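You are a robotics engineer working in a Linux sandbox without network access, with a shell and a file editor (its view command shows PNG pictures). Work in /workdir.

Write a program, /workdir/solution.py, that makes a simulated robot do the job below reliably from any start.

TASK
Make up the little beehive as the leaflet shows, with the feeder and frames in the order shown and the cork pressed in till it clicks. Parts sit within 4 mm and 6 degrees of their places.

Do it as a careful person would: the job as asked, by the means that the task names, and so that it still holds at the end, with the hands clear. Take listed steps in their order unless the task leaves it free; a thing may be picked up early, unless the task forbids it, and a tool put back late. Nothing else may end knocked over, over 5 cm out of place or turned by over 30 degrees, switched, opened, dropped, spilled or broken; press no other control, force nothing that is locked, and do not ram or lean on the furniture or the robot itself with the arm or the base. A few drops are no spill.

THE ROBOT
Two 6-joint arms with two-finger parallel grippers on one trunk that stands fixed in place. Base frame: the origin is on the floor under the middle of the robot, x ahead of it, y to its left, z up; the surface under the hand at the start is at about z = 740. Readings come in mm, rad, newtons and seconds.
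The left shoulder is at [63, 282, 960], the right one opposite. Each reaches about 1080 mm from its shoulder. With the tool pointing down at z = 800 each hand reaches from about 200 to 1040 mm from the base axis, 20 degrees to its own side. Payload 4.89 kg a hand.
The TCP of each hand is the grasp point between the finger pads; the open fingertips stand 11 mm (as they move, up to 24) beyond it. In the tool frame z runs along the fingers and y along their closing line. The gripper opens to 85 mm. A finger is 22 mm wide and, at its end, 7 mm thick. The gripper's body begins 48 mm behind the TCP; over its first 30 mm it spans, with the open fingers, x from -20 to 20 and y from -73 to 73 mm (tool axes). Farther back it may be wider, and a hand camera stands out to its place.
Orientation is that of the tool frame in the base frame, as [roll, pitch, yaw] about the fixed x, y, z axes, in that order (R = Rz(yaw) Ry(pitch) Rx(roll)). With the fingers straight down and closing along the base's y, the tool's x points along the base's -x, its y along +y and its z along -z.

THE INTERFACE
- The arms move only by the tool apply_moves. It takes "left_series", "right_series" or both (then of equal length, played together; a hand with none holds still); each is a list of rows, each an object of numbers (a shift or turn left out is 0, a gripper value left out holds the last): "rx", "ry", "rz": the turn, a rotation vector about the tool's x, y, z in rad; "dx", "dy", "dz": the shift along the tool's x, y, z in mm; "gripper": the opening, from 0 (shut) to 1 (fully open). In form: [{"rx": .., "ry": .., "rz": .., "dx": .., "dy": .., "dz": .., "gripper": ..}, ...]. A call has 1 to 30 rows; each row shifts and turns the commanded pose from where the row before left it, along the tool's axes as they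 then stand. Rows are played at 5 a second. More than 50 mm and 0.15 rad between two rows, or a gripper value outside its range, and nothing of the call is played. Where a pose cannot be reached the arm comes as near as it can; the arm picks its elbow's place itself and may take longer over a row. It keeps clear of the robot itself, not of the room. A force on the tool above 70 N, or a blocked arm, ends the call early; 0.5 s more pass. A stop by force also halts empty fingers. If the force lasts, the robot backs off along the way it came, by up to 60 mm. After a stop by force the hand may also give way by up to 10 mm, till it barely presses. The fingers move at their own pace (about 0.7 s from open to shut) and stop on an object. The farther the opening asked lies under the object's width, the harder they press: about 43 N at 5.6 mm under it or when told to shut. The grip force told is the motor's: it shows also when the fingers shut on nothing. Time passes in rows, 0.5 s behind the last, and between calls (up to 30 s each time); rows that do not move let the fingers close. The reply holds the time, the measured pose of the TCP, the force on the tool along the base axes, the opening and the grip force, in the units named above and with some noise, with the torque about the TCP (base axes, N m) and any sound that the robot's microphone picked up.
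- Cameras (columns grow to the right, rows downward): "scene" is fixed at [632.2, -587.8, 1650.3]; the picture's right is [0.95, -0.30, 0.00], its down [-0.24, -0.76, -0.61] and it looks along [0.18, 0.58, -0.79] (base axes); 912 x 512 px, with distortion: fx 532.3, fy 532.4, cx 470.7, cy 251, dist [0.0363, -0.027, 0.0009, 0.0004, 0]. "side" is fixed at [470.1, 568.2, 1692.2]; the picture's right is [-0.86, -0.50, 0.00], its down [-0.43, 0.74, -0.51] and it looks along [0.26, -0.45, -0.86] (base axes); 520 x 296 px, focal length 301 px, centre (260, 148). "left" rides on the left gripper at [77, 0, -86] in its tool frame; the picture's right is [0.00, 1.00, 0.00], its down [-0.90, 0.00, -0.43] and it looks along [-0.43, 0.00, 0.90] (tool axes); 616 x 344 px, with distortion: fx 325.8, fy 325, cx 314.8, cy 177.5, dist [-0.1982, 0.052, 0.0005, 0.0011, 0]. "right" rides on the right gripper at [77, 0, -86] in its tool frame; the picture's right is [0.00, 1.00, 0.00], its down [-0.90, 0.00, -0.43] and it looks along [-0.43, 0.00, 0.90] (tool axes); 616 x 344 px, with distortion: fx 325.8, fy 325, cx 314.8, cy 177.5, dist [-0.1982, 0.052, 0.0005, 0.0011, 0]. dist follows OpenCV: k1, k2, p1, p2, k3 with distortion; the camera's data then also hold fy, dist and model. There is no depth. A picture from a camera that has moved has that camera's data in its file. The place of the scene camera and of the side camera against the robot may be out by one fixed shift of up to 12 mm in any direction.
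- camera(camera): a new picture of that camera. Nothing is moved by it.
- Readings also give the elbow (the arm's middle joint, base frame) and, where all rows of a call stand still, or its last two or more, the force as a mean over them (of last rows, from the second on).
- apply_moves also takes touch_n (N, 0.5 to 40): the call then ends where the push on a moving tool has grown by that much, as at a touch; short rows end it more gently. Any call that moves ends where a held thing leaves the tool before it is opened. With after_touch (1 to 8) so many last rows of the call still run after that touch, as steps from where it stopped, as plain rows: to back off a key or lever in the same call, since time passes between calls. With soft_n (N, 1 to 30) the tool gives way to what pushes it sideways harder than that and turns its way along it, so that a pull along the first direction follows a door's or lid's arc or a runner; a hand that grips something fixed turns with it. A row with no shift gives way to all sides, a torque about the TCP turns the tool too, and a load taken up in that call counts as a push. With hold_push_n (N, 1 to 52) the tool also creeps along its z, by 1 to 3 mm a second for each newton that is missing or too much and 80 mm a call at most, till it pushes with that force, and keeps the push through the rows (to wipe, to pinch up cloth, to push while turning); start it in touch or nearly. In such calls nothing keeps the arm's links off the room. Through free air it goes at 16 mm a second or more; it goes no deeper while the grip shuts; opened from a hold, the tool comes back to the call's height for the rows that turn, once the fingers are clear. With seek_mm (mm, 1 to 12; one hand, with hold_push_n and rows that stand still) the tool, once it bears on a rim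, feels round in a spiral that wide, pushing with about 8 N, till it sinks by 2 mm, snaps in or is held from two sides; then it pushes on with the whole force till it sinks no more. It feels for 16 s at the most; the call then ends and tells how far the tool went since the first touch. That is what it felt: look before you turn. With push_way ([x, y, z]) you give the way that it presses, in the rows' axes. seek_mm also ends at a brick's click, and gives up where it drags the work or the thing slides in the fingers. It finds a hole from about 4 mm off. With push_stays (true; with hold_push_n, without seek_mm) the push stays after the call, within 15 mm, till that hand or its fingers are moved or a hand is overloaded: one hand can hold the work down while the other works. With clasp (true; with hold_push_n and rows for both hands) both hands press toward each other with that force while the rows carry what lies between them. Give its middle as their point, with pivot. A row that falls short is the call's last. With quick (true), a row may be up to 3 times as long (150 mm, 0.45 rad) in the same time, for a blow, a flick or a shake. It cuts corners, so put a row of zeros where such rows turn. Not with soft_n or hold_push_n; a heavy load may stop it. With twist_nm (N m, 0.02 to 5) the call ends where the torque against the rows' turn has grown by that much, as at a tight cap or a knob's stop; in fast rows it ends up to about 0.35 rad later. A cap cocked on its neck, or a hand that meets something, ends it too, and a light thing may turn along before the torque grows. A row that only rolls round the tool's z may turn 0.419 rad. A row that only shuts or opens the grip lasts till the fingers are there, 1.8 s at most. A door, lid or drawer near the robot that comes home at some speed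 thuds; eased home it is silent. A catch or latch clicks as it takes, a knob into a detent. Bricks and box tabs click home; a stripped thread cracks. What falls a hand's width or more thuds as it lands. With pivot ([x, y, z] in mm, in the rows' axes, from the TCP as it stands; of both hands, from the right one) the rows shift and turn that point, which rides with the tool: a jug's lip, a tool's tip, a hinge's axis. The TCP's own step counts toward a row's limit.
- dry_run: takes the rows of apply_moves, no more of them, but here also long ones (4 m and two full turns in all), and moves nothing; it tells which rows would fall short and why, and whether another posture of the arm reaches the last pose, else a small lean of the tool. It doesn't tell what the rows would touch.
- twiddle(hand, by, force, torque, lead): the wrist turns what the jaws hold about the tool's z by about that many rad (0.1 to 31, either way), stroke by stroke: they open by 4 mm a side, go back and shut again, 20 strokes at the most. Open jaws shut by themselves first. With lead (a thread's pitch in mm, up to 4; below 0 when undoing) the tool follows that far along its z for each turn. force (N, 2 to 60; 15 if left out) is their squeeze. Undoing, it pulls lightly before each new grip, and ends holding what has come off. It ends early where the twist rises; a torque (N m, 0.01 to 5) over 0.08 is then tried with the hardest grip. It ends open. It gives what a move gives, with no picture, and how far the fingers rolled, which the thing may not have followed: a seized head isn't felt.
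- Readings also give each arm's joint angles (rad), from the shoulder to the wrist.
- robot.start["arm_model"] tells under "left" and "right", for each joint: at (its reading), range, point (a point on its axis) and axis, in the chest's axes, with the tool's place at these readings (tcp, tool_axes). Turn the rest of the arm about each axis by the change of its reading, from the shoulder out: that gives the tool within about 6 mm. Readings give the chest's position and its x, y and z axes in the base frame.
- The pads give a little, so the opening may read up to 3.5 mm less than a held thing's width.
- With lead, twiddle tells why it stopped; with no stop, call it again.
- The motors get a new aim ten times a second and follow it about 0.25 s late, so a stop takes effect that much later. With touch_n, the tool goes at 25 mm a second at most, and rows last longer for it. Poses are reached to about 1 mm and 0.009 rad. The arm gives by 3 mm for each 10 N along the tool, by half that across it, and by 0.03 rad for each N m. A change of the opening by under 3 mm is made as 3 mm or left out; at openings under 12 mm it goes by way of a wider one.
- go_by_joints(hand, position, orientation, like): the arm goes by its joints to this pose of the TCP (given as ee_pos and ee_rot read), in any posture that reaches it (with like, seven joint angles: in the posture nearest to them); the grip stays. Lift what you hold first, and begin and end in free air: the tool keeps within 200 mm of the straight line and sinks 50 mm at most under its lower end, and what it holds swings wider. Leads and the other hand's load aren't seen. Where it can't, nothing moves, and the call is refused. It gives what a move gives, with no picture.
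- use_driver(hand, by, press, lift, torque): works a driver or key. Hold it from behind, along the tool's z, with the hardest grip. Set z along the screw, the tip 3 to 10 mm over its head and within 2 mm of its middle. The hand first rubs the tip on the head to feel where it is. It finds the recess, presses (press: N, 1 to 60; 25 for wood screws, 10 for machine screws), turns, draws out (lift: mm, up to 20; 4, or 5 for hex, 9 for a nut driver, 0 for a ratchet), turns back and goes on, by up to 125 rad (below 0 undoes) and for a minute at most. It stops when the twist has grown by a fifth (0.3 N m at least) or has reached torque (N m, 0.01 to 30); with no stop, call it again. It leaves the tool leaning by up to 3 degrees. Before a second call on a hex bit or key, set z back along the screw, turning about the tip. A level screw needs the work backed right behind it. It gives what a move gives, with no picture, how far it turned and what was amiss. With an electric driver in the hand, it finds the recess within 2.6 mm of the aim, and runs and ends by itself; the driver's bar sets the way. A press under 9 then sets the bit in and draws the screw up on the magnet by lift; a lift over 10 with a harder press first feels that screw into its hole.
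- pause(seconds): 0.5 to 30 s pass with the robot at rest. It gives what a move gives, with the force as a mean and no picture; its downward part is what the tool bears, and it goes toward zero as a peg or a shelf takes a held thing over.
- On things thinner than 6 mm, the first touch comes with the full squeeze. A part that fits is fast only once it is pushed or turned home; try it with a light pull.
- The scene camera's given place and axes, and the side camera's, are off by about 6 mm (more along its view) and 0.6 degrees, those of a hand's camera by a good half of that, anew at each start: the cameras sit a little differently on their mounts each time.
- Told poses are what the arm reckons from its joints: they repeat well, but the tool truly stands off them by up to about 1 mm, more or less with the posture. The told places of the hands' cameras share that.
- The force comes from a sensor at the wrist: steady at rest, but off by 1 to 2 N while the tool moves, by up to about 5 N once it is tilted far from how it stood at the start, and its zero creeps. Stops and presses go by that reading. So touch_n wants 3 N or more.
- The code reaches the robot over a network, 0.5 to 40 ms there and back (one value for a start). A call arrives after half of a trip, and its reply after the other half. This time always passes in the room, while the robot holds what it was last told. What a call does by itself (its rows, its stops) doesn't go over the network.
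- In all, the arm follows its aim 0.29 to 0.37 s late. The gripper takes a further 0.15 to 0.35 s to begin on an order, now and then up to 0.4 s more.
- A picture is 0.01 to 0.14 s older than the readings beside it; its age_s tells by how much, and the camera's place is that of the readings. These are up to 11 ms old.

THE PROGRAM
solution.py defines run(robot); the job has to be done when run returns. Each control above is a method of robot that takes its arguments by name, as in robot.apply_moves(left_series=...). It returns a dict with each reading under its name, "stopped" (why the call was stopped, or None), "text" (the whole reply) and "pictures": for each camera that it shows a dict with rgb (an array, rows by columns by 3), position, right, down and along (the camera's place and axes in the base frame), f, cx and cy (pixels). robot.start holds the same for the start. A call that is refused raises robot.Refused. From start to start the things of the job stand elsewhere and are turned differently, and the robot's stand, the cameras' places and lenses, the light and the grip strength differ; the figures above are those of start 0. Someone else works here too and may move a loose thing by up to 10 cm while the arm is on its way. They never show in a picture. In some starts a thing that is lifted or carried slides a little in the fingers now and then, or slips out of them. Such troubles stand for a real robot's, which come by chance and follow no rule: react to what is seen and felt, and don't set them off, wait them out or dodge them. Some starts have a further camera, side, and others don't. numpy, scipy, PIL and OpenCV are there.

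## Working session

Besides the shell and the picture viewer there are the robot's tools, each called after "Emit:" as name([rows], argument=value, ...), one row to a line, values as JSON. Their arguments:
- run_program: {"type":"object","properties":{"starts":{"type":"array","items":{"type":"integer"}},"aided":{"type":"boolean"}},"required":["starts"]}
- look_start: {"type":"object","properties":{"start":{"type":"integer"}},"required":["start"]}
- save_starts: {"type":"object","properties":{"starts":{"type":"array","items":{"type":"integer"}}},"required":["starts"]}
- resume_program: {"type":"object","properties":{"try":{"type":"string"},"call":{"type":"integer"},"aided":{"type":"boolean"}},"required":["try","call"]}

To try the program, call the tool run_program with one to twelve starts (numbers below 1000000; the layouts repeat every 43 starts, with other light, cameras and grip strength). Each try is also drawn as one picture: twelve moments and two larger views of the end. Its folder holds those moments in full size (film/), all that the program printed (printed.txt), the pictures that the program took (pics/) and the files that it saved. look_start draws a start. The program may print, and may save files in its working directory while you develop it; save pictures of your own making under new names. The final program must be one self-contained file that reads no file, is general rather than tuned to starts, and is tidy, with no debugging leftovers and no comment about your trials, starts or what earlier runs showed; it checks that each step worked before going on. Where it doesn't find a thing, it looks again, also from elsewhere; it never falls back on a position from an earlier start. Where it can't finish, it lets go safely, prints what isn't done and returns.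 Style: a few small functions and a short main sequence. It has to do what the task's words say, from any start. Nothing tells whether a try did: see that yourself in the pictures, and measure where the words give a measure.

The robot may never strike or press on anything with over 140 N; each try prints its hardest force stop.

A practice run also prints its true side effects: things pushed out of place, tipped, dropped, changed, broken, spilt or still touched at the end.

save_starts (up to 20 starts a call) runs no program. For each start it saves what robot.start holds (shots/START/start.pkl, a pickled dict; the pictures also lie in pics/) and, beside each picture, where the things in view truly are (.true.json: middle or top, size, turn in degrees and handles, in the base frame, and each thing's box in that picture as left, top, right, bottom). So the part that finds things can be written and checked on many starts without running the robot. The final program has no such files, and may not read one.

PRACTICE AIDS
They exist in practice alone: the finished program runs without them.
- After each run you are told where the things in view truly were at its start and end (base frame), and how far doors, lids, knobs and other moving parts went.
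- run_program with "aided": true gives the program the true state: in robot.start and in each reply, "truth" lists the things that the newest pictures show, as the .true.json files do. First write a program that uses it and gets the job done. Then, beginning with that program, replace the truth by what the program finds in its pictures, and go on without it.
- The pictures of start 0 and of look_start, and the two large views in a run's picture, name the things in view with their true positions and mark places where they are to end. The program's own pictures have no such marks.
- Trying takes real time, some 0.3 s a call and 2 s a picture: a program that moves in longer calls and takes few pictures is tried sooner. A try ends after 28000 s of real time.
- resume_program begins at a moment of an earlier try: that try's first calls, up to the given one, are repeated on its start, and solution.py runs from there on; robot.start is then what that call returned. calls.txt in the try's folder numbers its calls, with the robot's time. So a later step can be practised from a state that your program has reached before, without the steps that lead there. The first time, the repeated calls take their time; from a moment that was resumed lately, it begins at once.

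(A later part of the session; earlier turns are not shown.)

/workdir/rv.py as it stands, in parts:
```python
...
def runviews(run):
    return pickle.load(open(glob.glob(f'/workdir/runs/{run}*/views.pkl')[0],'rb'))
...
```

```bash
cd /workdir && cat src/h_hand.py src/i_bench.py src/j_job.py
```

```text
# ---------------------------------------------------------------- the hands

class Stuck(Exception):
    """A step did not work out."""


def check(worked, trouble):
    if not worked:
        raise Stuck(trouble)


class Hand:
    """One arm with its gripper, its camera and the part that it holds."""

    def __init__(self, robot, name):
        self.robot, self.name, self.reply = robot, name, robot.start
        self.lens, self.load = Lens(), None
        self.rest = rest_pose(name)

    @property
    def pose(self):
        return pose(self.reply[f"{self.name}_ee_pos"], *np.degrees(self.reply[f"{self.name}_ee_rot"]))

    @property
    def opening(self):
        return self.reply[f"{self.name}_opening"]

    def play(self, rows, **options):
        """Plays the rows. Tells whether they all ran."""
        for first in range(0, len(rows), 30):
            self.reply = self.robot.apply_moves(**{f"{self.name}_series": rows[first:first + 30]}, **options)
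            if self.load:
                self.load.pose = self.pose @ inv(self.load.hold)
            if self.reply["stopped"]:
                return False
        return True

    def move(self, stops, step=32, **options):
        """Moves through the stops. Tells whether it got there untouched."""
        poses = [self.pose, *through(self.name, [self.pose, *stops], step, self.load)]
        rows = [dict(zip(("dx", "dy", "dz", "rx", "ry", "rz"), untwist(inv(A) @ B).tolist()))
                for A, B in zip(poses, poses[1:])]
        return self.play(rows + [{}, {}], **options)

    def creep(self, stops, touch=5):
        """Moves slowly through the stops, where nothing is to be touched."""
        check(self.move(stops, 10, touch_n=touch), "something was in the way")

    def settle(self, T):
        for _ in range(3):
            off = untwist(inv(self.pose) @ T)
            if norm(off[:3]) > 0.4 or norm(off[3:]) > 0.004:
                self.creep([T])
        check(norm(self.pose[:3, 3] - T[:3, 3]) < 2, "the arm fell short")

    def open(self, width):
        self.play([{"gripper": width / 85}])

    def look(self):
        return View(self.robot.camera(camera=self.name)["pictures"][self.name], self.lens, self.pose, self.opening)

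    def travel(self, T, things, above=0):
        """Goes over the things till it is above T. Gives the stops that lead down to T, or None if it has no way."""
        way = route(self.name, self.pose, T, self.opening, [t for t in things if t is not self.load], self.load, above)
        if way:
            check(self.move(way[0], 24 if self.load else 32), "the arm was stopped on its way")
        return way and [way[0][-1], *way[1]]

    def go(self, T, things):
        down = self.travel(T, things)
        if down and norm(self.pose[:3, 3] - T[:3, 3]) > 3:
            self.creep(down[1:])
        return bool(down)

    def park(self, things):
        if norm(self.pose[:3, 3] - self.rest[:3, 3]) > 10 and not (things and self.go(self.rest, things)):
            self.move(climb(self.name, self.pose, self.rest[2, 3] - self.pose[2, 3], 0)[1:], 10, touch_n=20)
            self.move([self.rest])

    def view(self, target, distance, turn, things):
        """A picture of the target from about this angle round it, if there is a way to take one."""
        ahead = heading(target - arm_base(self.name))
        for slant, share in product((36, 46, 24), (1, 0.5, 0)):
            T = view_pose(target, distance, ahead + share * turn, slant)
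            if room(self.name, T, self.opening, things) > 20 and self.go(T, things):
                return [self.look()]
        return []


# ---------------------------------------------------------------- knowing the table

FOUND = 0.3
FIELD = (340, -700), (1300, 700)
SURVEY = [((560, 380), 0, 6), ((940, 360), 0, 24), ((880, 40), -15, 28), ((600, 40), -20, 8)]


class Hive(Thing):
    """The floor with all that has been built on it."""

    def __init__(self):
        super().__init__("hive", FLOOR)
        self.seats = {FLOOR: np.eye(4)}

    def add(self, part):
        self.seats[part.shape] = seat = inv(self.pose) @ part.pose
        solids = {colour: list(group) for colour, group in self.shape.solids.items()}
        for colour, group in part.shape.solids.items():
            solids.setdefault(colour, []).extend(apply(seat, solid) for solid in group)
        self.shape = Shape(**solids)
        self.shape.shade_below(self.shape.high[2] - 45)


def misfit(shape, A, B):
    """How far two poses of a shape lie apart, in mm or, if that is more, in degrees."""
    axes = (2,) if shape is CORK else (0, 1, 2)
    return max(norm(apply(A - B, shape.middle)), *(angle(A[:3, k], B[:3, k]) for k in axes))


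def refind(thing, views, others, reach=14):
    """Corrects the thing's pose by the views, which are also searched round about. Tells how far it has moved."""
    before, maps = thing.pose, Maps(views, thing.middle - 130 - thing.shape.radius, thing.middle + 130 + thing.shape.radius)
    turns = [0] if thing.shape is CORK else range(-40, 41, 4)
    guesses = [before, *maps.search(thing.shape, shifted(before, -thing.middle * (1, 1, 0)), turns, 4)]
    score, T = likelier(best_fit(thing, [before], views, others, SNUG, reach), best_fit(thing, guesses, views, others, LEVEL, reach))
    check(score > FOUND, f"the {thing.name} was not where it had been")
    thing.pose = T
    return misfit(thing.shape, before, T)


def spot(thing, maps, found):
    """The agreement and the pose of the thing's likeliest place on the table, among those already found."""
    shape, views = thing.shape, maps.views
    holders = [other.pose for other in found if other.shape is HOLDER and shape in FRAMES]
    slots = [T @ pose((44 * k, 0, 109)) for T in holders for k in range(-2, 3)]
    held = best_fit(thing, [T for T in slots if gap(shape, T, found) > -4], views, found, LEVEL)
    if held[0] > 0.45:
        return held
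    turns = {"cork": [0], "hive": range(0, 360, 4), "leaflet": range(-150, -30, 3)}.get(thing.name, range(0, 180, 4))
    guesses = maps.search(shape, stances(shape)[0], turns, 4)
    if shape in FRAMES:
        guesses += [G @ pose(shape.middle) @ pose(rx=turn) @ pose(-shape.middle)
                    for G in maps.search(shape, stances(shape)[1], range(0, 360, 5), 3) for turn in (0, 180)]
    if shape is LEAFLET:
        guesses = [G @ pose((k, 0, 0)) for G in guesses for k in range(-168, 169, 24)]
    guesses += [thing.pose] * (thing.pose is not None)
    return max(held, resting_fit(thing, guesses, views, found), key=lambda fit: fit[0])


class Bench:
    """The two hands, and the things on the table as far as they are known."""

    def __init__(self, robot):
        self.hands, self.hive, self.area, self.surveys = {name: Hand(robot, name) for name in SIDE}, Hive(), None, 0
        self.known = False
        self.loose = [Thing(step.name, step.shape) for step in STEPS]
        self.fixtures = [self.hive, Thing("holder", HOLDER), Thing("leaflet", LEAFLET)]

    @property
    def things(self):
        return [thing for thing in self.fixtures + self.loose if thing.pose is not None]

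    def others(self, *things):
        return [thing for thing in self.things if thing not in things]

    def partner(self, hand):
        return next(other for other in self.hands.values() if other is not hand)

    def take(self, name):
        """The named hand, with the other one out of its way."""
        self.partner(self.hands[name]).park(self.things)
        return self.hands[name]

    def overview(self):
        """Pictures of the whole table, each time from somewhat other places."""
        views, aside = [], (0, 12, -12)[self.surveys % 3]
        for name, side in SIDE.items():
            self.hands[name].park(self.things)
            hand = self.take(name)
            for (x, y), bearing, slant in SURVEY:
                hand.move([view_pose((x - abs(aside), (y + 3 * aside) * side, TABLE), 520, (bearing + aside) * side, slant)])
                views.append(hand.look())
        self.surveys += 1
        return views

    def unmoved(self, views):
        """The things that the views plainly show where they were."""
        found = []
        for thing in self.things:
            score, T = best_fit(thing, [thing.pose], views, self.others(thing), SNUG)
            if score > (0.72 if thing.shape is BAR else 0.55):
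                thing.pose = T
                found.append(thing)
        return found

    def identify(self, names, views, found):
        maps = Maps(views, *FIELD)
        for thing in [t for name in names for t in self.fixtures + self.loose if t.name == name and t not in found]:
            score, T = spot(thing, maps, found)
            thing.pose = T if score > FOUND else None
            if score > FOUND:
                found.append(thing)

    def calibrate(self, views, things):
        """Learns each camera's error on its mount from the things' edges, and its colour cast from the floor's wood."""
        lenses = [hand.lens for hand in self.hands.values()]
        adjust(things, views, things, (8, 6, 4, 3, 2), lenses)
        for lens in lenses:
            seen = [view.skin(self.hive, [t for t in things if t is not self.hive]) for view in views if view.lens is lens]
            wood = np.vstack([shades[colours == "pine"] for shades, colours in seen])
            if len(wood):
                lens.cast, lens.doubt = lens.cast + np.float32(np.median(tint(wood), 0) - (0.18, 0, -0.32)), 0.02

    def survey(self):
        """Finds all things anew. The first time, it also learns the cameras and the extent of the table."""
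        views = self.overview()
        found = self.unmoved(views)
        self.identify(("body", "roof", "hive", "holder", "crown board"), views, found)
        check(self.hive in found, "the hive was not found")
        if self.area is None:
            self.calibrate(views, found)
        self.identify(("leaflet", "honey frame", "brood frame", "feeder", "entrance bar", "cork"), views, found)
        if self.area is None:
            for name, turn in product(reversed(SIDE), (-70, 70)):
                views += self.take(name).view(self.hive.middle, 300, turn, found)
            self.calibrate(views, [thing for thing in found if thing.shape is not LEAFLET])
            self.area = work_area(found)
        missing = [thing.name for thing in self.fixtures + self.loose if thing.pose is None]
        check(not missing, f"not found: {', '.join(missing)}")
        self.known = True


# ---------------------------------------------------------------- picking and placing

NUDGES = [(0, 0), (1.1, 0), (-1.1, 0), (2.2, 0), (-2.2, 0), (0, 1.5), (0, -1.5)]


def study_load(hand, views):
    """Measures how the part lies in the fingers: much as it was taken, unless it has clearly slid."""
    part = hand.load
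    slides = [shifted(part.pose, -depth * UP) for depth in (0, 10) if part.shape is not CORK]
    score, T = likelier(best_fit(part, [part.pose], views, [], FIRM, 12), best_fit(part, slides, views, [], SLID, 30), 0.12)
    if score > FOUND:
        part.pose, part.hold = T, inv(T) @ hand.pose


def pick(bench, hand, job):
    """Takes the job's part and lifts it clear. Tells whether it still lay as the job supposed."""
    part, grasp, others = job.part, job.grasp, job.source.others
    hand.open(job.source.opening(hand.name, grasp)[0])
    down = hand.travel(part.pose @ grasp.hold @ BACK, bench.things, 0.8 * part.shape.radius)
    check(down, f"there was no way to the {part.name}")
    far = hand.look()
    if refind(part, [far], others) > 8:
        return False
    hand.creep([*down[1:-1], part.pose @ grasp.hold @ BACK])
    near = hand.look()
    if refind(part, [near], others, 24) > 6:
        return False
    if angle(part.pose[:3, 2], UP) % 90 > 1:
        part.pose = max((0, part.pose), resting_fit(part, [part.pose], [far, near], others), key=lambda fit: fit[0])[1]
    hand.settle(part.pose @ grasp.hold @ BACK)
    hand.creep([part.pose @ grasp.hold])
    hand.open(0)
    hand.load, part.hold = part, inv(part.pose) @ hand.pose
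    check(abs(hand.opening - grasp.width) < 6, f"the grip on the {part.name} failed")
    hand.creep([shifted(hand.pose, job.source.lift)], 14)
    study_load(hand, [hand.look()])
    return True


def carry(bench, hand, grasp, sites):
    """Takes the load to above the first site that suits the way it is held. Gives that site and the stops down."""
    grasp = grasp.at(hand.load.hold)
    for site in islice((site for site in sites if site.cost(hand.name, grasp) < np.inf), 12):
        down = hand.travel(shifted(site.pose, site.lift) @ grasp.hold, bench.things)
        if down:
            return site, down
    raise Stuck(f"there was no way to set the {hand.load.name} down")


def touch_down(hand, T, height):
    """Lowers the load from this height over its pose T till it bears on something."""
    with suppress(Stuck):
        hand.settle(shifted(T, height * UP) @ hand.load.hold)
        hand.move([shifted(T, -7 * UP) @ hand.load.hold], 2, touch_n=4)
    check(hand.opening > 5, f"the {hand.load.name} slipped out")


def let_go(hand, width):
    hand.load.hold = hand.load = None
    hand.open(width)
    hand.move([hand.pose @ BACK], 10, touch_n=8)


def set_aside(bench, hand, grasp, sites):
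    site, down = carry(bench, hand, grasp, sites)
    study_load(hand, [hand.look()])
    hand.creep([*down[1:-1], shifted(site.pose, 8 * UP) @ hand.load.hold])
    part = hand.load
    touch_down(hand, site.pose, 8)
    width = site.opening(hand.name, grasp.at(part.hold))[0]
    let_go(hand, width or grasp.openings[-1])
    part.pose = site.pose


def watch(bench, hand, wide):
    """Measures the load and the hive under it; past a wide load, the other hand's camera helps. Tells how far the hive has moved."""
    views = [hand.look()] + [bench.partner(hand).look() for _ in range(wide)]
    study_load(hand, views)
    return refind(bench.hive, views, bench.others(bench.hive))


def post(bench, hand):
    """Brings the other hand to where it sees the hive from its own side."""
    partner, busy = bench.partner(hand), np.vstack([Posture(hand.name, hand.pose).links, hand.pose[:3, 3]])
    for distance, bearing in product((500, 580), (70, 50, 90, 30)):
        T = view_pose(bench.hive.middle, distance, -bearing * SIDE[partner.name], 44)
        links = np.vstack([Posture(partner.name, T).links, T[:3, 3]])
        if room(partner.name, T, 85, bench.things) > 25 and norm(links[:, None] - busy, axis=2).min() > 200:
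            return partner.move([T])


def seat(bench, hand, step, grasp):
    """Sets the load into its place in the hive and lets go."""
    part, hive = hand.load, bench.hive
    for _ in range(3):
        bench.partner(hand).park(bench.others(part))
        sites = [Site(part.shape, T, bench.others(part)) for T in step.goals(hive)]
        site, down = carry(bench, hand, grasp, sorted(sites, key=lambda s: s.cost(hand.name, grasp.at(part.hold))))
        place = inv(hive.pose) @ site.pose
        if step.wide:
            post(bench, hand)
        if watch(bench, hand, step.wide) < 12:
            break
    above = shifted(place, (step.entry + 7) * UP)
    hand.creep([*down[1:-1], shifted(hive.pose @ place, site.lift) @ part.hold, hive.pose @ above @ part.hold])
    for nudge in NUDGES:
        check(watch(bench, hand, step.wide) < 12, "the hive moved")
        along = nudge if part.shape not in FRAMES else nudge[::-1]
        touch_down(hand, hive.pose @ place @ pose((*along, 0)), step.entry + 4)
        watch(bench, hand, step.wide)
        if np.abs(apply(part.pose, part.shape.corners) - apply(hive.pose @ place, part.shape.corners))[:, 2].max() < 6.5:
            let_go(hand, site.opening(hand.name, grasp.at(part.hold))[0] or grasp.openings[-1])
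            bench.partner(hand).park(bench.things)
            return
        hand.creep([shifted(hand.pose, (step.entry + 4) * UP), hive.pose @ above @ part.hold], 14)
    raise Stuck(f"the {part.name} did not go in")


def press_home(hand, cork):
    """Presses on the cork with the shut fingertips till it clicks."""
    top = apply(cork.pose, (0, 0, CORK.high[2]))
    T = shifted(hand.pose, top - apply(hand.pose, (0, 0, fingertip(0))))
    hand.creep([shifted(T, 25 * UP)])
    hand.open(0)
    hand.move([shifted(T, -4 * UP)], 3, touch_n=4)
    heard = None
    for push in (20, 36, 52):
        hand.play([{}] * 10, hold_push_n=push, push_way=(-hand.pose[2, :3]).tolist())
        heard = hand.reply.get("heard")
        if heard:
            break
    hand.move([shifted(T, 60 * UP)], 10)
    return heard


def verify(bench, hand, step, part):
    """Looks from two sides. Tells whether the part sits in its place."""
    hive = bench.hive
    views = [view for turn in (-45, 45) for view in hand.view(part.middle, 220 + 1.2 * part.shape.radius, turn, bench.things)]
    refind(hive, views, bench.others(hive))
    goal, others = [step.nearest(hive, part)], bench.others(part)
    score, T = likelier(best_fit(part, goal, views, others, SNUG), resting_fit(part, goal, views, others))
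    check(score > FOUND, f"the {part.name} was not seen in its place")
    part.pose = T
    return step.miss(hive, part) < 2.8


def recover(bench):
    """Puts down what a hand still holds and brings both hands clear."""
    for hand in bench.hands.values():
        part = hand.load
        if part and hand.opening > 5:
            with suppress(Stuck):
                bench.partner(hand).park(bench.others(part))
                hand.move([shifted(hand.pose, (Site(part.shape, part.pose, bench.others(part)).rise or 20) * UP)], 10, touch_n=14)
                grasp = Grasp(part.hold, round(hand.opening), 7, 0, True)
                set_aside(bench, hand, grasp, spare_sites(part.shape, stances(part.shape)[0], bench.area, bench.others(part)))
            if hand.load:
                hand.move([shifted(hand.pose, -400 * UP)], 10, touch_n=4)
        if hand.load:
            let_go(hand, min(85, hand.opening + 14))
    for hand in bench.hands.values():
        hand.park(bench.things)


def finish(bench, hand, step, part):
    """Counts a part that has been put in to the hive, if it sits well."""
    if part.shape is CORK:
        check(press_home(hand, part), "the cork did not click")
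    if not verify(bench, hand, step, part):
        return False
    bench.loose.remove(part)
    bench.hive.add(part)
    return True


def advance(bench, step):
    """Does one pick and place toward the step. Tells whether the step is then done."""
    parts = [part for part in bench.loose if part.shape is step.shape]
    for part in parts:
        if step.miss(bench.hive, part) < 2.8:
            return finish(bench, bench.take(min(SIDE, key=lambda name: norm(part.middle - arm_base(name)))), step, part)
    jobs = [next_job(part, step.goals(bench.hive), bench.things, bench.loose, bench.area) for part in parts]
    job = min(filter(None, jobs), key=lambda job: job.cost, default=None)
    check(job, f"there was no way to take the {step.name}")
    hand, part = bench.take(job.hand), job.part
    part.failed.append((job.hand, job.grasp))
    if not pick(bench, hand, job):
        part.failed.pop()
        return False
    if not job.final:
        set_aside(bench, hand, job.grasp, job.targets())
        return False
    seat(bench, hand, step, job.grasp)
    return finish(bench, hand, step, part)


def do_step(bench, step):
    """Works at the step till it is done, and looks the table over anew after each trouble."""
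    trouble = "too many tries"
    for _ in range(10):
        try:
            if not bench.known:
                bench.survey()
            if advance(bench, step):
                return
        except Stuck as stuck:
            trouble, bench.known = stuck, False
            recover(bench)
    raise Stuck(trouble)


def run(robot):
    bench, left = Bench(robot), list(STEPS)
    try:
        while left:
            do_step(bench, left[0])
            del left[0]
    except (Stuck, robot.Refused) as trouble:
        print(f"Not done: {', '.join(step.name for step in left)} ({trouble}).")
    recover(bench)
```

```bash
cd /workdir && cat src/z_debug.py src/z_drop.py src/z_exp.py build.py ed.py rv.py dev.py t11.py t24.py
```

```text
# ================================================================ DEBUG TAIL
import pickle, time, traceback
_L = open("log.txt", "w", buffering=1); _S = {"n": 0, "calls": 0, "truth": None, "t": 0, "views": [], "seen": {}, "t0": time.time()}
np.set_printoptions(suppress=True, linewidth=200)
def log(*a): print(f"[{_S['calls']} {_S['t']:.0f}s {time.time()-_S['t0']:.0f}r]", *a, file=_L)
def tw(T):
    x = untwist(T); return np.r_[x[:3], np.degrees(x[3:])].round(1)
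_NAMES = {FLOOR: 'hive floor', BODY: 'hive body', CROWN: 'crown board', ROOF: 'hive roof', BAR: 'entrance bar', CORK: 'cork stopper', HONEY: 'honey frame', BROOD: 'brood frame', FEEDER: 'frame feeder', HOLDER: 'frame holder', LEAFLET: 'leaflet'}
_C = {FLOOR: (0, -16.75, 26), BODY: (0, 0, 57.5), CROWN: (0, 0, 11.5), ROOF: (0, 0, 42), BAR: (0, 0, 8), CORK: (0, 0, 13.3), HONEY: (0, 0, -48.5), BROOD: (0, 0, -48.5), FEEDER: (0, 0, -47.5), HOLDER: (0, 0, 53.5), LEAFLET: (0, 96, 132)}
def terr(th, T=None):
    T = th.pose if T is None else T
    if T is None: return "none"
    sh = th.shape if th.shape in _C else FLOOR; c = apply(T, _C[sh])
    ts = [t for t in _S["truth"] or [] if _NAMES[sh] in t["name"] and "centre" in t]
    if not ts: return f"at{c.round()} y{heading(T[:3,0]):.0f} t{angle(T[:3,2],UP):.0f}"
    t = min(ts, key=lambda t: norm(c - t["centre"]))
    return f"err{(c - t['centre']).round(1)} y{(heading(T[:3,0]) - t['yaw'] + 90) % 180 - 90:.1f} t{angle(T[:3,2],UP):.1f}/{t['tilt']}"
class _Robot:
    def __init__(s, r): s.r = r; s.start = r.start; s.Refused = r.Refused
    def __getattr__(s, k):
        def f(**kw):
            r = getattr(s.r, k)(**kw); _S["calls"] += 1; _S["t"] = r.get("t", _S["t"])
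            if k == "camera":
                _S["truth"] = (_S["truth"] or []) * (_S.get("lastk") == "camera" or _S.get("keep", False)) + (r.get("truth") or [])
            else:
                h = "left" if "left_series" in kw else "right"
                if r["stopped"] or r.get("heard"): log("  stop" if r["stopped"] else "  ", h, (r["stopped"] or "").replace("the force on the tool changed by as much as was asked; the commanded pose now lies on the row's line, as far along as the tool got", "touch").replace("stopped in ", "").replace(f"({h} hand)", "")[:150], "HEARD " + str(r["heard"]) if r.get("heard") else "", r[h + "_ee_pos"], r[h + "_ft_force"], r[h + "_opening"])
            _S["lastk"] = k
            return r
        return f
_vinit = View.__init__
def _vi(s, picture, lens, tool, opening):
    _vinit(s, picture, lens, tool, opening); s.n = _S["n"]; _S["n"] += 1
    b = _S["bench"]
    _S["views"].append(dict(n=s.n, call=_S["calls"], pic={**picture, "rgb": cv2.imencode(".jpg", picture["rgb"], [1, 96])[1]}, hand=[h for h in SIDE if b.hands[h].lens is lens][0], tool=tool, opening=opening, truth=_S["truth"],
        lens=(lens.mount, lens.cast, lens.doubt), things=[(t.name, t.pose, t.hold) for t in b.things], built=list(_S.setdefault("built", []))))
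View.__init__ = _vi
def _wrap(owner, name, after=None, before=None):
    f = getattr(owner, name) if owner else globals()[name]
    def g(*a, **k):
        if before: before(*a, **k)
        r = f(*a, **k)
        if after: after(r, *a, **k)
        return r
    setattr(owner, name, g) if owner else globals().__setitem__(name, g)
_wrap(Bench, "__init__", lambda r, b, robot: _S.__setitem__("bench", b))
_wrap(Hive, "add", lambda r, h, p: (_S["built"].append((p.name, h.seats[p.shape])), log("ADDED", p.name, tw(h.seats[p.shape]))))
for _n in ("best_fit", "resting_fit"): _wrap(None, _n, lambda r, th, *a, **k: _S.__setitem__("score", r[0]))
_wrap(None, "spot", lambda r, th, *a: log(" spot", th.name, round(r[0], 2), terr(th, r[1]) if r[1] is not None else None))
_wrap(Bench, "survey", lambda r, b: (_S.__setitem__("keep", False), log("surveyed", [(t.name, terr(t)) for t in b.things[:2]], [tw(h.lens.mount) for h in b.hands.values()])), lambda b: (_S.update(keep=True, truth=[]), log("SURVEY")))
_wrap(None, "refind", lambda r, th, v, *a: log(" refind", th.name, [x.n for x in v], round(_S["score"], 2), "moved", round(r, 1), terr(th)))
_wrap(None, "study_load", lambda r, h, v: log(" load", [x.n for x in v], round(_S["score"], 2), "d", tw(inv(h.load.hold) @ _S["hold"]), terr(h.load), "w", h.opening), lambda h, v: _S.__setitem__("hold", h.load.hold))
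_wrap(None, "pick", None, lambda b, h, j: log("PICK", j.part.name, h.name, "final" if j.final else "aside", "cost", round(j.cost, 1), "lean", round(angle((j.part.pose @ j.grasp.hold)[:3, 2], -UP)), "hold", tw(j.grasp.hold), "lift", j.source.lift.round()))
_wrap(None, "touch_down", lambda r, h, T, z: log(" down", tw(inv(T) @ h.load.pose)))
_wrap(None, "verify", lambda r, b, h, s, p: log("VERIFY", p.name, r, round(_S["score"], 2), min((tw(inv(g) @ p.pose) for g in s.goals(b.hive)), key=lambda x: abs(x[5])), terr(p)))
_wrap(None, "post", lambda r, b, h: log(" post", r, b.partner(h).pose[:3, 3].round()))
_wrap(None, "press_home", lambda r, *a: log(" press", r))
def _stuck(s, m): Exception.__init__(s, m); log("STUCK", m, "score", round(_S.get("score", 0), 2), "in", [f.name for f in traceback.extract_stack()[-8:-1] if f.name not in ("g", "check")][-4:]); _S.setdefault("stucks", []).append(str(m)); assert len(_S["stucks"]) < 6, "ABORT"
Stuck.__init__ = _stuck
_run = run
def run(robot):
    try: _run(_Robot(robot))
    except Exception: log(traceback.format_exc()); print(traceback.format_exc()[-(30 if "ABORT" in traceback.format_exc() else 500):])
    finally:
        pickle.dump(_S["views"], open("views.pkl", "wb")); log("END")
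        print("built", len(_S.get("built", [])), "views", _S["n"], "stucks", _S.get("stucks", [])[:6])


def _run(robot):
    bench = Bench(robot)
    for step in STEPS[:2]: do_step(bench, step)
    odd = bench.hive.pose[1, 3] > 0
    shares = (0.8, 0.97, 0.6, 0.4, 0.2, 0.75, 0.6, 0.55) if odd else (0.5, 0.88, 0.7, 0.3, 0.1, 0.55, 0.9, 0.75)
    for step, share in zip(STEPS[2:], shares):
        try:
            bench.hive.seats.setdefault(CROWN, pose((0, 0, 154)))
            parts = [p for p in bench.loose if p.shape is step.shape]
            job = min(filter(None, [direct_job(p, Site(p.shape, p.pose, bench.others(p)), [Site(p.shape, T, bench.others(p)) for T in step.goals(bench.hive)]) for p in parts]), key=lambda j: j.cost)
            hand, part = bench.take(job.hand), job.part
            if not pick(bench, hand, job): continue
            site = job.targets()[0]
            way = route(hand.name, hand.pose, shifted(site.pose, site.rise * UP) @ part.hold, hand.opening, bench.others(part), part)
            poses = [hand.pose, *through(hand.name, [hand.pose, *way[0]], 24, part)]
            d = np.array([norm(T[:2, 3] - poses[0][:2, 3]) for T in poses]); k = int(np.argmax(d >= share * d[-1]))
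            rows = [dict(zip(("dx", "dy", "dz", "rx", "ry", "rz"), untwist(inv(A) @ B).tolist())) for A, B in zip(poses, poses[1:])][:k + 2]
            rows[max(0, k - 2)]["gripper"] = min(1, (hand.opening + 14) / 85)
            hand.play(rows + [{}] * 3); at = part.middle
            hand.load = part.hold = None; bench.loose.remove(part)
            _S.update(keep=True, truth=[]); n0 = _S["n"]
            hand.move([shifted(hand.pose, 60 * UP - 60 * hand.pose[:3, 0] * 0 - np.array([40, 0, 0]))])
            for name in (job.hand, bench.partner(hand).name):
                for turn in (-60, 0, 60): bench.take(name).view(np.r_[at[:2], TABLE + 50], 420, turn, bench.things)
            ts = [t for t in _S["truth"] if _NAMES[part.shape] in t["name"]]
            log("DROP", part.name, share, at.round(), "views", n0, _S["n"], list({str(t["centre"]): (t["centre"], t["tilt"], t["foot_top_z"]) for t in ts}.values()))
            _S["keep"] = False
        except (Stuck, ValueError) as e:
            log("skip", step.name, e); _S["stucks"] = []; recover(bench)
    recover(bench)


def _run(robot):
    bench = Bench(robot); bench.survey()
    for shape, point, push, lean in ((FEEDER, None, 6, 0), (FEEDER, None, 12, 35), (CROWN, (60, 0, 6), 12, 20), (CORK, (0, 0, 26.5), 5, 0), (CORK, (0, 0, 26.5), 5, 30)):
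        part = [p for p in bench.loose if p.shape is shape][0]
        hand = bench.take("left" if part.middle[1] > 0 else "right"); hand.open(0)
        top = apply(part.pose, point) if point else apply(part.pose, (0, 0, -60)) + 11 * UP
        away = heading(top - arm_base(hand.name))
        T = tool_pose(top, away + 180 * (lean > 0) * 0, apply(pose(ry=-lean, rz=away), -UP)) @ pose((0, 0, -fingertip(0)))
        T = shifted(T, (top[2] - lowest(gripper(0), T)) * UP)
        ways = [apply(pose(rz=a), (50, 0, 0)) for a in range(0, 360, 30)]
        way = max(ways, key=lambda w: min(min(gap(shape, shifted(part.pose, k * w), bench.others(part)), room(hand.name, shifted(T, k * w + 2 * UP), 0, bench.others(part))) + 9 * (1 - k) - .01 * w[0] for k in (.3, .6, 1)))
        if not hand.go(shifted(T, 15 * UP), bench.things): log("no way"); continue
        hand.move([shifted(T, -6 * UP)], 2, touch_n=3); p0 = hand.pose[:3, 3]; c0 = part.middle
        hand.move([shifted(hand.pose, way)], 4, hold_push_n=push, push_way=(-hand.pose[2, :3]).tolist())
        log("DRAG", part.name, push, lean, way.round(), (hand.pose[:3, 3] - p0).round(), hand.reply[hand.name + "_ft_force"], hand.reply["text"][:200])
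        hand.move([shifted(hand.pose, 150 * UP - (60, 0, 0))], 10)
        v = hand.view(part.middle, 300, 0, bench.things)
        with suppress(Stuck): refind(part, v, bench.others(part))
        log("  moved", (part.middle - c0).round(), terr(part))
    recover(bench)
import sys,glob
fs=sorted(glob.glob('/workdir/src/[a-y]_*.py'))+[f'/workdir/src/z_{a}.py' for a in sys.argv[1:]]
open('/workdir/solution.py','w').write(''.join(open(f).read() for f in fs))
def sub(p,*pairs):
    p='/workdir/src/'+p; s=open(p).read()
    for a,b in pairs:
        assert a in s,(p,a)
        s=s.replace(a,b)
    open(p,'w').write(s)
def between(p,a,b,new):
    "replace from a up to (not including) b; b=None: to the end"
    p='/workdir/src/'+p; s=open(p).read(); i=s.index(a); j=s.index(b,i+1) if b else len(s)
    open(p,'w').write(s[:i]+new+s[j:])
# rv.py RUNDIR scale cols n... : montage of recorded views with believed poses (state just before the view was used; 'a' suffix = state at next view)
from dev import *
SHN={'hive':FLOOR,'holder':HOLDER,'leaflet':LEAFLET,**{s.name:s.shape for s in STEPS}}
def runviews(run):
    return pickle.load(open(glob.glob(f'/workdir/runs/{run}*/views.pkl')[0],'rb'))
def mkview(d):
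    l=Lens(); l.mount,l.cast,l.doubt=d['lens']; pic={**d['pic'],'rgb':cv2.imdecode(d['pic']['rgb'],1)}
    v=View(pic,l,d['tool'],d['opening']); v.hand=d['hand']; return v
_H={}
def mkthings(d):
    out=[]
    for n,T,hold in d['things']:
        if n=='hive':
            k=tuple((m,U.tobytes()) for m,U in d['built'])
            if k not in _H:
                h=Hive(); h.pose=np.eye(4)
                for m,U in d['built']: h.add(Thing(m,SHN[m],U))
                _H[k]=h
            t=copy(_H[k]); t.pose=T
        else:
            t=Thing(n,SHN[n],T); t.hold=hold
            if hold is not None: t.leeway=SLID
        out.append(t)
    return out
if __name__=='__main__':
    D=runviews(sys.argv[1]); sc=float(sys.argv[2]); ims=[]
    for a in sys.argv[4:]:
        n=int(a.rstrip('ar')); d=D[n]; e=D[min(n+1,len(D)-1)] if 'a' in a else d
        th=mkthings(e)
        for t in th:
            if t.hold is not None and e['hand']==d['hand']: t.pose=d['tool']@inv(t.hold)
        im=draw(mkview(d),[] if 'r' in a else th,sc,'r' not in a); cv2.putText(im,f"{a} {d['hand']}",(5,20),0,.7,(0,255,255),2); ims.append(im)
    montage(ims,int(sys.argv[3]))
import pickle,sys,glob,time
for _f in sorted(glob.glob('/workdir/src/[a-y]_*.py')): exec(compile(open(_f).read(),_f,'exec'))
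SH={'hive floor':(FLOOR,(0,-16.75,26)),'hive body':(BODY,(0,0,57.5)),'crown board':(CROWN,(0,0,11.5)),'hive roof':(ROOF,(0,0,42)),'entrance bar':(BAR,(0,0,8)),'cork stopper':(CORK,(0,0,13.3)),'honey frame':(HONEY,(0,0,-48.5)),'brood frame':(BROOD,(0,0,-48.5)),'frame feeder':(FEEDER,(0,0,-47.5)),'frame holder':(HOLDER,(0,0,53.5)),'hive leaflet':(LEAFLET,(0,96,132))}
RUN9=(0,2,5,9,12,19,26,27,36,38,41,60)
def true_things(truth):
    truth=[dict(t,name='hive leaflet') if 'leaflet' in t['name'] else t for t in truth]
    out=[]
    for t in truth:
        if t['name'] in SH:
            s,c=SH[t['name']]; T=pose(t['centre'],rz=t['yaw'])@pose(-np.array(c))
            if ('frame' not in t['name'] or 'holder' in t['name']) and abs(T[2,3]-740)<3: T[2,3]=740
            th=Thing(t['name'],s,T); th.t=t; out.append(th)
    return out
def load9(s):
    D=pickle.load(open(f'/workdir/runs/009_start{s}/views.pkl','rb'))
    lens={h:Lens() for h in SIDE}
    V=[View(d['pic'],lens[d['hand']],d['tool'],d['opening']) for d in D]
    for v,d in zip(V,D): v.rgb=d['pic']['rgb']; v.hand=d['hand']
    return V,lens,list({(t['name'],tuple(t['centre'])):t for d in D for t in d['truth']}.values())
def draw(view,things,sc=2,mask=True):
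    rgb=np.clip(np.exp(view.image)-25,0,255).astype(np.uint8)
    im=cv2.resize(rgb[:,:,::-1],None,fx=sc,fy=sc,interpolation=cv2.INTER_CUBIC)
    things=[t for t in things if t.pose is not None]
    for th in things:
        e=th.shape.seen_edges(apply(inv(th.pose),view.pose[:3,3])); P=apply(th.pose,e[:,0])
        P=P[view.shows(P,[o for o in things if o is not th])]
        for u in view.project(P): cv2.circle(im,tuple(((u+.5)*sc-.5).round().astype(int).tolist()),1 if sc>1.2 else 0,(255,0,255),-1)
    if mask:
        c,_=cv2.findContours(cv2.resize((view.free<.5).astype(np.uint8),None,fx=sc,fy=sc),cv2.RETR_LIST,cv2.CHAIN_APPROX_SIMPLE); cv2.drawContours(im,c,-1,(0,255,0),1)
    return im
def montage(ims,cols,path='/workdir/pics/a.png'):
    ims=list(ims)
    while len(ims)%cols: ims.append(ims[0]*0)
    cv2.imwrite(path,np.vstack([np.hstack(ims[k:k+cols]) for k in range(0,len(ims),cols)]))
def tw(T):
    x=untwist(T); return np.r_[x[:3],np.degrees(x[3:])].round(2)
np.set_printoptions(suppress=True,linewidth=200)
def load9c(s):
    V,lens,tr=load9(s); cal,ps=pickle.load(open('/workdir/cal9.pkl','rb'))[s]
    for h in lens: lens[h].mount=cal[h]
    th=true_things(tr)
    for t in th:
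        for n,T in ps:
            if n==t.name: t.pose=T
    return V,lens,th
from truth import truth
def layout(s):
    tr=truth(s)
    if not any(t['name']=='frame holder' for t in tr):
        b=[t for t in tr if t['name']=='brood frame']; c=np.mean([t['centre'] for t in b],0)
        tr.append(dict(name='frame holder',centre=[c[0],c[1],793.5],yaw=b[0]['yaw'],tilt=0))
    th=true_things(tr)
    for t in th:
        if t.t['tilt']:
            c=[pose(t.t['centre'],ry=sg*t.t['tilt'],rz=t.t['yaw']+k)@pose(-t.shape.middle) for k in(0,180) for sg in(1,)] if t.t['tilt']>45 else [pose(t.t['centre'],rx=sg*t.t['tilt'],rz=t.t['yaw'])@pose(-t.shape.middle) for sg in(1,-1)]
            t.alt=c; t.pose=max(c,key=lambda T:gap(t.shape,T,[o for o in th if o is not t]))
    return th
COL={'pine':(120,190,230),'steel':(160,160,160),'red':(40,40,220),'green':(90,160,60),'white':(240,240,240),'grey':(170,170,170),'brown':(40,70,110),'yellow':(40,220,240),'comb':(40,140,160),'cork':(70,130,190),'black':(30,30,30)}
def topview(things,centre,half=260,sc=1.15,label=''):
    n=int(2*half*sc); im=np.full((n,n,3),70,np.uint8); px=lambda P:np.c_[(centre[1]+half-P[:,1])*sc,(centre[0]+half-P[:,0])*sc].astype(np.int32)
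    S=[(apply(t.pose,s),c) for t in things for c,g in t.shape.solids.items() for s in g]
    for P,c in sorted(S,key=lambda x:x[0][:,2].max()):
        h=cv2.convexHull(px(P)); 
        if c!='black': cv2.fillConvexPoly(im,h,COL[c])
        cv2.polylines(im,[h],True,(255,0,255) if c=='black' else (0,0,0),1)
    cv2.putText(im,label,(5,22),0,.8,(0,255,255),2); return im
from t9 import *
def desc(j):
    T=j.source.pose@j.grasp.hold
    return f"{j.part.name.split()[-1]}:{j.hand[0]}{j.cost:.0f}/l{angle(T[:3,2],-UP):.0f}{'D' if not j.grasp.width else 'R' if j.grasp.rough else ''}"
def why(h,A,B,w,th,load,o):
    import dev; _t=dev.through; out=[]
    def thr(hand,stops,step=32,load=None):
        P=_t(hand,stops,step,load)
        if step==24:
            for k,T in enumerate(P):
                po=Posture(hand,T); r=room(hand,T,w,th); gp=gap(load.shape,T@inv(load.hold),th) if load else 30
                if po.spare<=0 or min(r,gp)<0.5: out.append(f'{k}/{len(P)} sp{po.spare:.0f} ro{po.roll:.0f} {"" if po.fine else "UNFINE "}r{r:.0f} g{gp:.0f}'); break
        return P
    dev.through=thr; route(h,A,B,w,th,load); dev.through=_t
    o.append(f'[rolls {Posture(h,A).roll:.0f} {Posture(h,B).roll:.0f} z{A[:3,2].round(1)}{B[:3,2].round(1)} '+'; '.join(out[:16:7])+']')
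def play(part,goals,th,loose,area,o,verbose=False):
    for k in range(6):
        j=part.shape is BODY and early_job(Thing('',BULK,goals[0]@pose((0,0,-39))),th,loose,area) or next_job(part,goals,th,loose,area)
        if not j: o.append('FAIL:'+part.name); return False
        t=next(iter(j.targets())); h,g=j.hand,j.grasp; j.part.hold=g.hold
        r1=route(h,tool_pose((380,540*SIDE[h],1120),0),j.source.pose@g.hold@BACK,j.source.opening(h,g)[0],th)
        r2=not g.width or any(route(h,shifted(j.source.pose@g.hold,j.source.lift),shifted(t.pose@g.hold,t.lift),g.width,j.source.others,j.part) for t in islice(j.targets(),6))
        j.part.pose=t.pose; j.part.hold=None
        r3=route(h,t.pose@g.hold@BACK,tool_pose((380,540*SIDE[h],1120),0),t.opening(h,g)[0],th)
        if j.cost>4.5 or not j.final or not(r1 and r2 and r3): o.append(desc(j)+('' if j.final else f'>{t.pose[:2,3].round()}t{angle(t.pose[:3,2],UP):.0f}')+''.join(f' NOROUTE{i}' for i,r in enumerate((r1,r2,r3)) if not r))
        if j.final: return True
    o.append('LOOP')
if __name__=='__main__':
  for s in list(map(int,sys.argv[1:])) or range(43):
    t0=time.time(); th=scene(s); fl=[t for t in th if t.name=='hive floor'][0]; o=[]
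    for t in th: t.failed=[]
    loose=[t for t in th if t.shape in GRASPS]; area=work_area(th)
    for n,p in ORDER:
        part=[t for t in loose if t.name==n][0]
        goals=[fl.pose@pose(p,rz=a) for a in range(0,360,30 if part.shape is CORK else 180)]
        play(part,goals,th,loose,area,o)
        part.pose=goals[0]; loose.remove(part)
    print(s,f'{time.time()-t0:.0f}s',' '.join(o),flush=True)
# random resting poses after a drop: can the planner get the part home?
from t11 import *
rng=np.random.default_rng(int(sys.argv[1])); T0=time.time()
while time.time()-T0<float(sys.argv[2]):
    s=int(rng.integers(43)); k=int(rng.choice([0,0,1,2,2,3,4,5,6,7,8,8,8,9])); th=scene(s); fl=[t for t in th if t.name=='hive floor'][0]
    for t in th: t.failed=[]
    loose=[t for t in th if t.shape in GRASPS]; area=work_area(th)
    for n,p in ORDER[:k+1]:
        part=[t for t in loose if t.name==n][0]; start=part.middle
        if (n,p)==ORDER[k]: break
        part.pose=fl.pose@pose(p); loose.remove(part)
    goals=[fl.pose@pose(p,rz=a) for a in range(0,360,30 if part.shape is CORK else 180)]
    st=int(rng.choice({BAR:[0,3,4,5],CORK:[0,1,1,5],BODY:[0,0,1,3],CROWN:[0],ROOF:[0,3,5]}.get(part.shape,[0,1,1,1,2,2,2])))
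    others=[t for t in th if t is not part]
    for _ in range(500):
        u=rng.random(); xy=(start*u+fl.middle*(1-u))[:2]+rng.normal(size=2)*70
        part.pose=pose((*xy,0),rz=rng.random()*360)@(stances(part.shape)[st] if part.shape is not CORK or st!=1 else shifted(pose(ry=67)@pose(rz=rng.random()*360)@pose(-CORK.middle),754.6*UP))
        if gap(part.shape,part.pose,others)>0 and xy[0]>area[:,0].min(): break
    else: continue
    o=[]; t0=time.time(); g=gap(part.shape,part.pose,others); P=part.pose; ok=play(part,goals,th,loose,area,o)
    print('OK  ' if ok else 'FAIL',s,n,'st',st,xy.round(),f'gap {g:.0f} {time.time()-t0:.0f}s',' '.join(x.split(':')[-1] if x.startswith(n.split()[-1]) else x for x in o),flush=True)
    if not ok: cv2.imwrite(f'pics/fail_{sys.argv[1]}_{s}_{k}.png',topview(th,xy,260,0.8,f'{s} {n} {st}'))
```

```bash
cd /workdir && python rv.py 015_start3 0.8 3 34r 36r 38r 43r 45r 47r 52r 54r 56r 61r 63r 65r 71r 73r 75r 89r 91r 93r && grep DROP runs/015_start3/log.txt
```

```text
[120 269s 436r] DROP feeder 0.5 [ 673. -225.  967.] views 34 40 [([897.0, -43.0, 785.0], 146, [739.0, 831.0])]
[144 327s 541r] DROP brood frame 0.88 [ 582. -157.  968.] views 43 49 [([735.0, 243.0, 800.0], 0, [752.0, 849.0]), ([586.0, -109.0, 906.0], 37, [823.0, 990.0])]
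[172 394s 631r] DROP brood frame 0.7 [594. -83. 966.] views 52 58 [([544.0, -21.0, 788.0], 0, [740.0, 837.0]), ([586.0, -109.0, 906.0], 37, [823.0, 990.0])]
[199 458s 717r] DROP honey frame 0.3 [673.  28. 923.] views 61 67 [([732.0, 106.0, 860.0], 47, [772.0, 947.0]), ([746.0, 155.0, 800.0], 0, [752.0, 849.0])]
[230 538s 816r] DROP crown board 0.55 [ 568. -228.  932.] views 71 77 [([512.0, -358.0, 831.0], 45, [740.0, 922.0])]
[258 604s 904r] DROP cork 0.9 [ 583. -157.  942.] views 80 86 [([595.0, -161.0, 777.0], 0, [764.0, 790.0])]
[286 674s 983r] DROP roof 0.75 [ 597. -184.  961.] views 89 95 [([822.0, -350.0, 782.0], 180, [740.0, 824.0])]
```

View /workdir/pics/a.png

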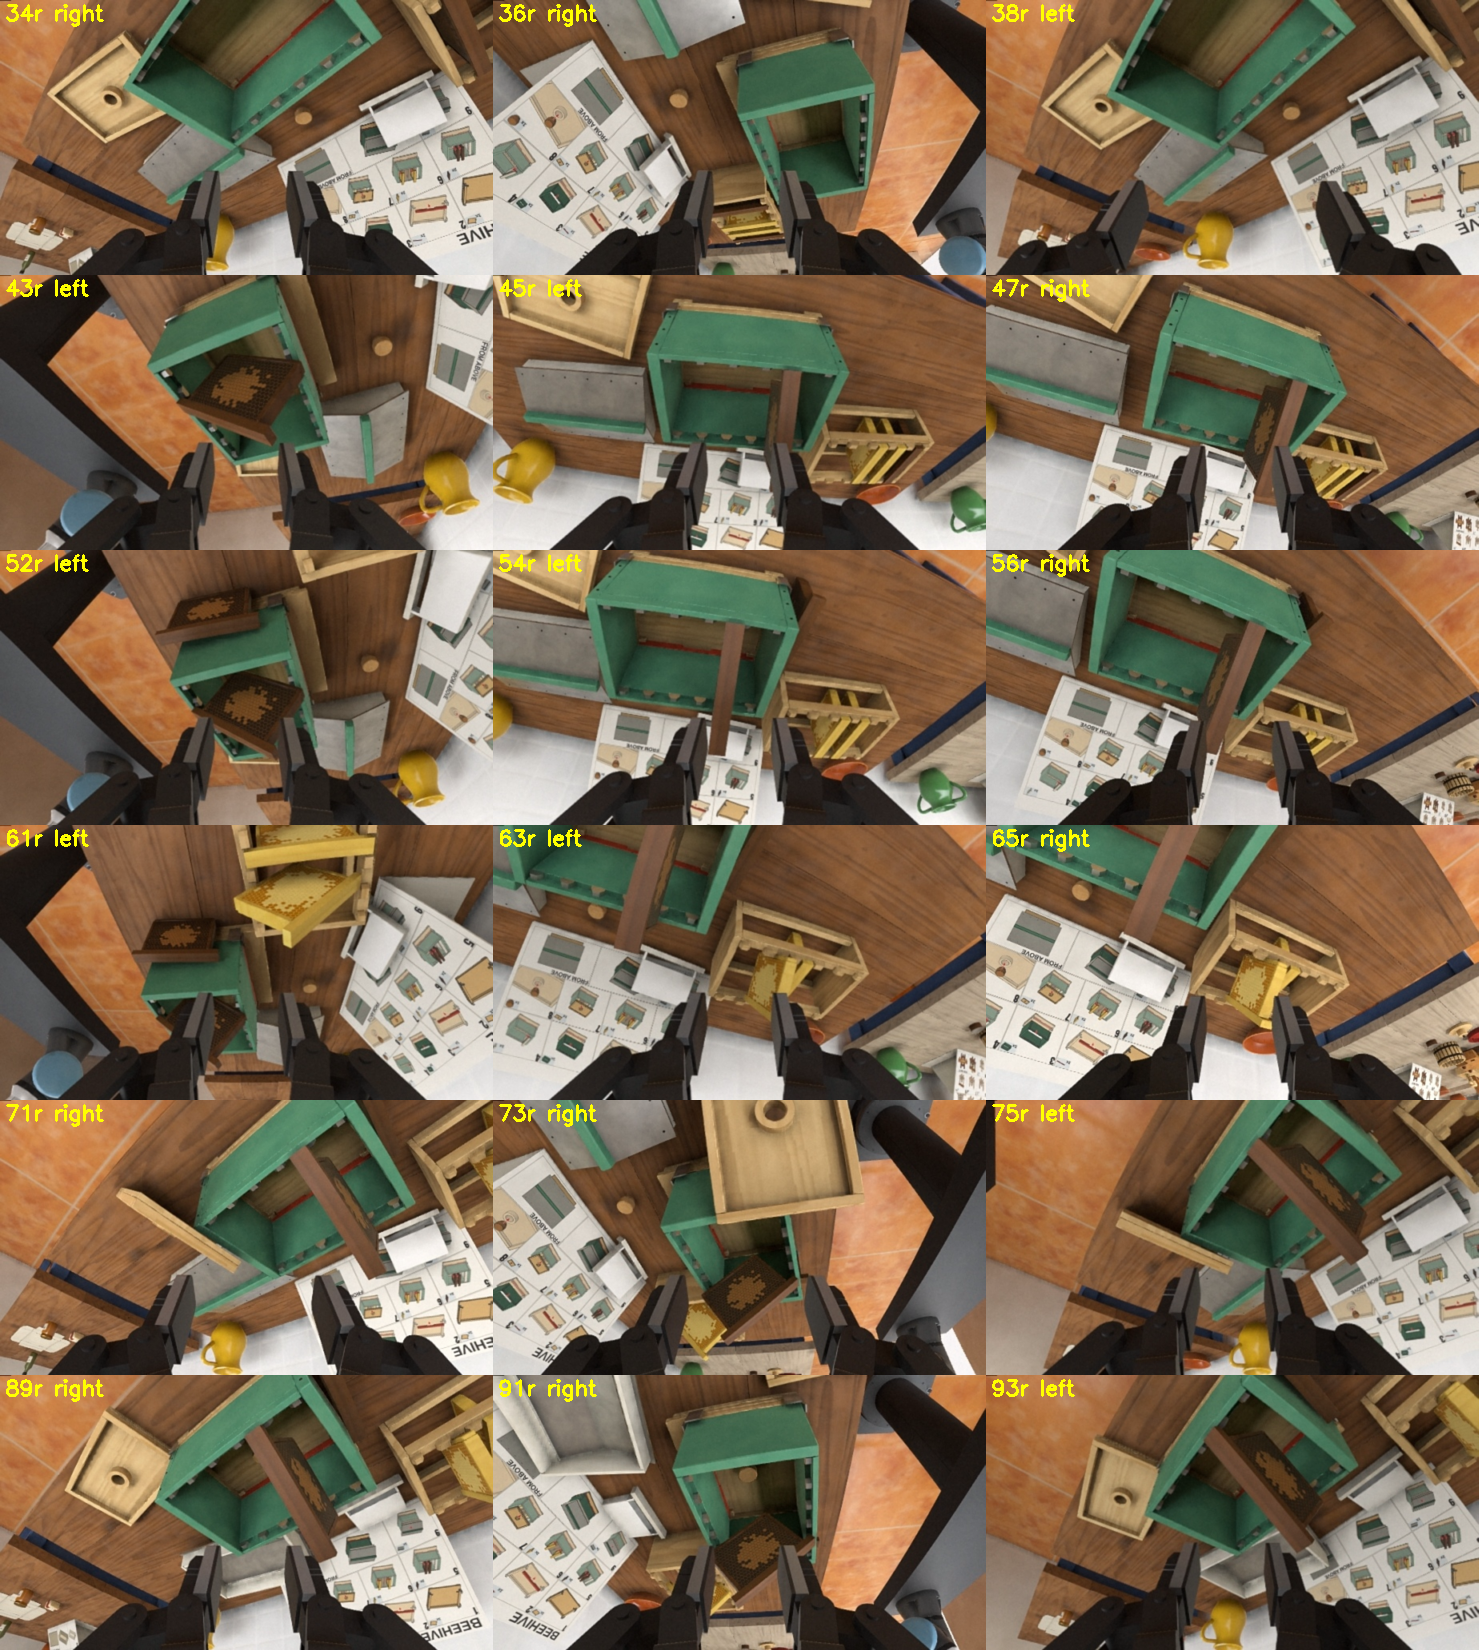

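```bash
cd /workdir
python - <<'E'
from rv import *
D=runviews('015_start3')
for d in D[:96]:
    if d['n'] in (0,4,8,12,33,34,39,42,43,48,51,52,57,60,61,66,70,71,76,80,85,88,89,94): print(d['n'],d['hand'],d['tool'][:3,3].round(),[n for n,_,_ in d['things']])
print(D[34]['truth'][:3])
E
```

```text
0 left [ 570.  379. 1161.] []
4 right [ 570. -380. 1161.] []
8 right [ 546. -106.  958.] ['hive', 'holder', 'leaflet', 'entrance bar', 'body', 'feeder', 'brood frame', 'brood frame', 'honey frame', 'honey frame', 'crown board', 'cork', 'roof']
12 right [ 754. -145.  902.] ['hive', 'holder', 'leaflet', 'entrance bar', 'body', 'feeder', 'brood frame', 'brood frame', 'honey frame', 'honey frame', 'crown board', 'cork', 'roof']
33 right [ 850. -221.  872.] ['hive', 'holder', 'leaflet', 'feeder', 'brood frame', 'brood frame', 'honey frame', 'honey frame', 'crown board', 'cork', 'roof']
34 right [ 568. -129. 1079.] ['hive', 'holder', 'leaflet', 'brood frame', 'brood frame', 'honey frame', 'honey frame', 'crown board', 'cork', 'roof']
39 left [ 534. -259. 1079.] ['hive', 'holder', 'leaflet', 'brood frame', 'brood frame', 'honey frame', 'honey frame', 'crown board', 'cork', 'roof']
42 left [742.  67. 974.] ['hive', 'holder', 'leaflet', 'brood frame', 'brood frame', 'honey frame', 'honey frame', 'crown board', 'cork', 'roof']
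43 left [ 626.  -22. 1078.] ['hive', 'holder', 'leaflet', 'brood frame', 'honey frame', 'honey frame', 'crown board', 'cork', 'roof']
48 right [ 574. -300. 1079.] ['hive', 'holder', 'leaflet', 'brood frame', 'honey frame', 'honey frame', 'crown board', 'cork', 'roof']
51 left [721. 241. 974.] ['hive', 'holder', 'leaflet', 'brood frame', 'honey frame', 'honey frame', 'crown board', 'cork', 'roof']
52 left [ 628.   56. 1078.] ['hive', 'holder', 'leaflet', 'honey frame', 'honey frame', 'crown board', 'cork', 'roof']
57 right [ 600. -226. 1079.] ['hive', 'holder', 'leaflet', 'honey frame', 'honey frame', 'crown board', 'cork', 'roof']
60 left [726. 198. 974.] ['hive', 'holder', 'leaflet', 'honey frame', 'honey frame', 'crown board', 'cork', 'roof']
61 left [ 679.  171. 1079.] ['hive', 'holder', 'leaflet', 'honey frame', 'crown board', 'cork', 'roof']
66 right [ 688. -114. 1079.] ['hive', 'holder', 'leaflet', 'honey frame', 'crown board', 'cork', 'roof']
70 right [ 521. -449.  794.] ['hive', 'holder', 'leaflet', 'honey frame', 'crown board', 'cork', 'roof']
71 right [ 457. -138. 1080.] ['hive', 'holder', 'leaflet', 'honey frame', 'cork', 'roof']
76 left [ 427. -248. 1079.] ['hive', 'holder', 'leaflet', 'honey frame', 'cork', 'roof']
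80 right [ 463.  -80. 1079.] ['hive', 'holder', 'leaflet', 'honey frame', 'roof']
85 left [ 443. -187. 1079.] ['hive', 'holder', 'leaflet', 'honey frame', 'roof']
88 right [ 760. -455.  855.] ['hive', 'holder', 'leaflet', 'honey frame', 'roof']
89 right [ 481.  -99. 1079.] ['hive', 'holder', 'leaflet', 'honey frame']
94 left [ 457. -212. 1079.] ['hive', 'holder', 'leaflet', 'honey frame']
[{'name': 'hive floor', 'centre': [599.0, -156.0, 766.0], 'size': [247.0, 210.0, 52.0], 'yaw': 96.0, 'tilt': 0, 'foot_top_z': [740.0, 792.0]}, {'name': 'entrance bar', 'centre': [656.0, -150.0, 772.0], 'size': [204.0, 14.0, 16.0], 'yaw': -84.0, 'tilt': 0, 'foot_top_z': [764.0, 779.0]}, {'name': 'hive body', 'centre': [582.0, -157.0, 837.0], 'size': [234.0, 164.0, 115.0], 'yaw': -84.0, 'tilt': 0, 'foot_top_z': [780.0, 895.0]}]
```

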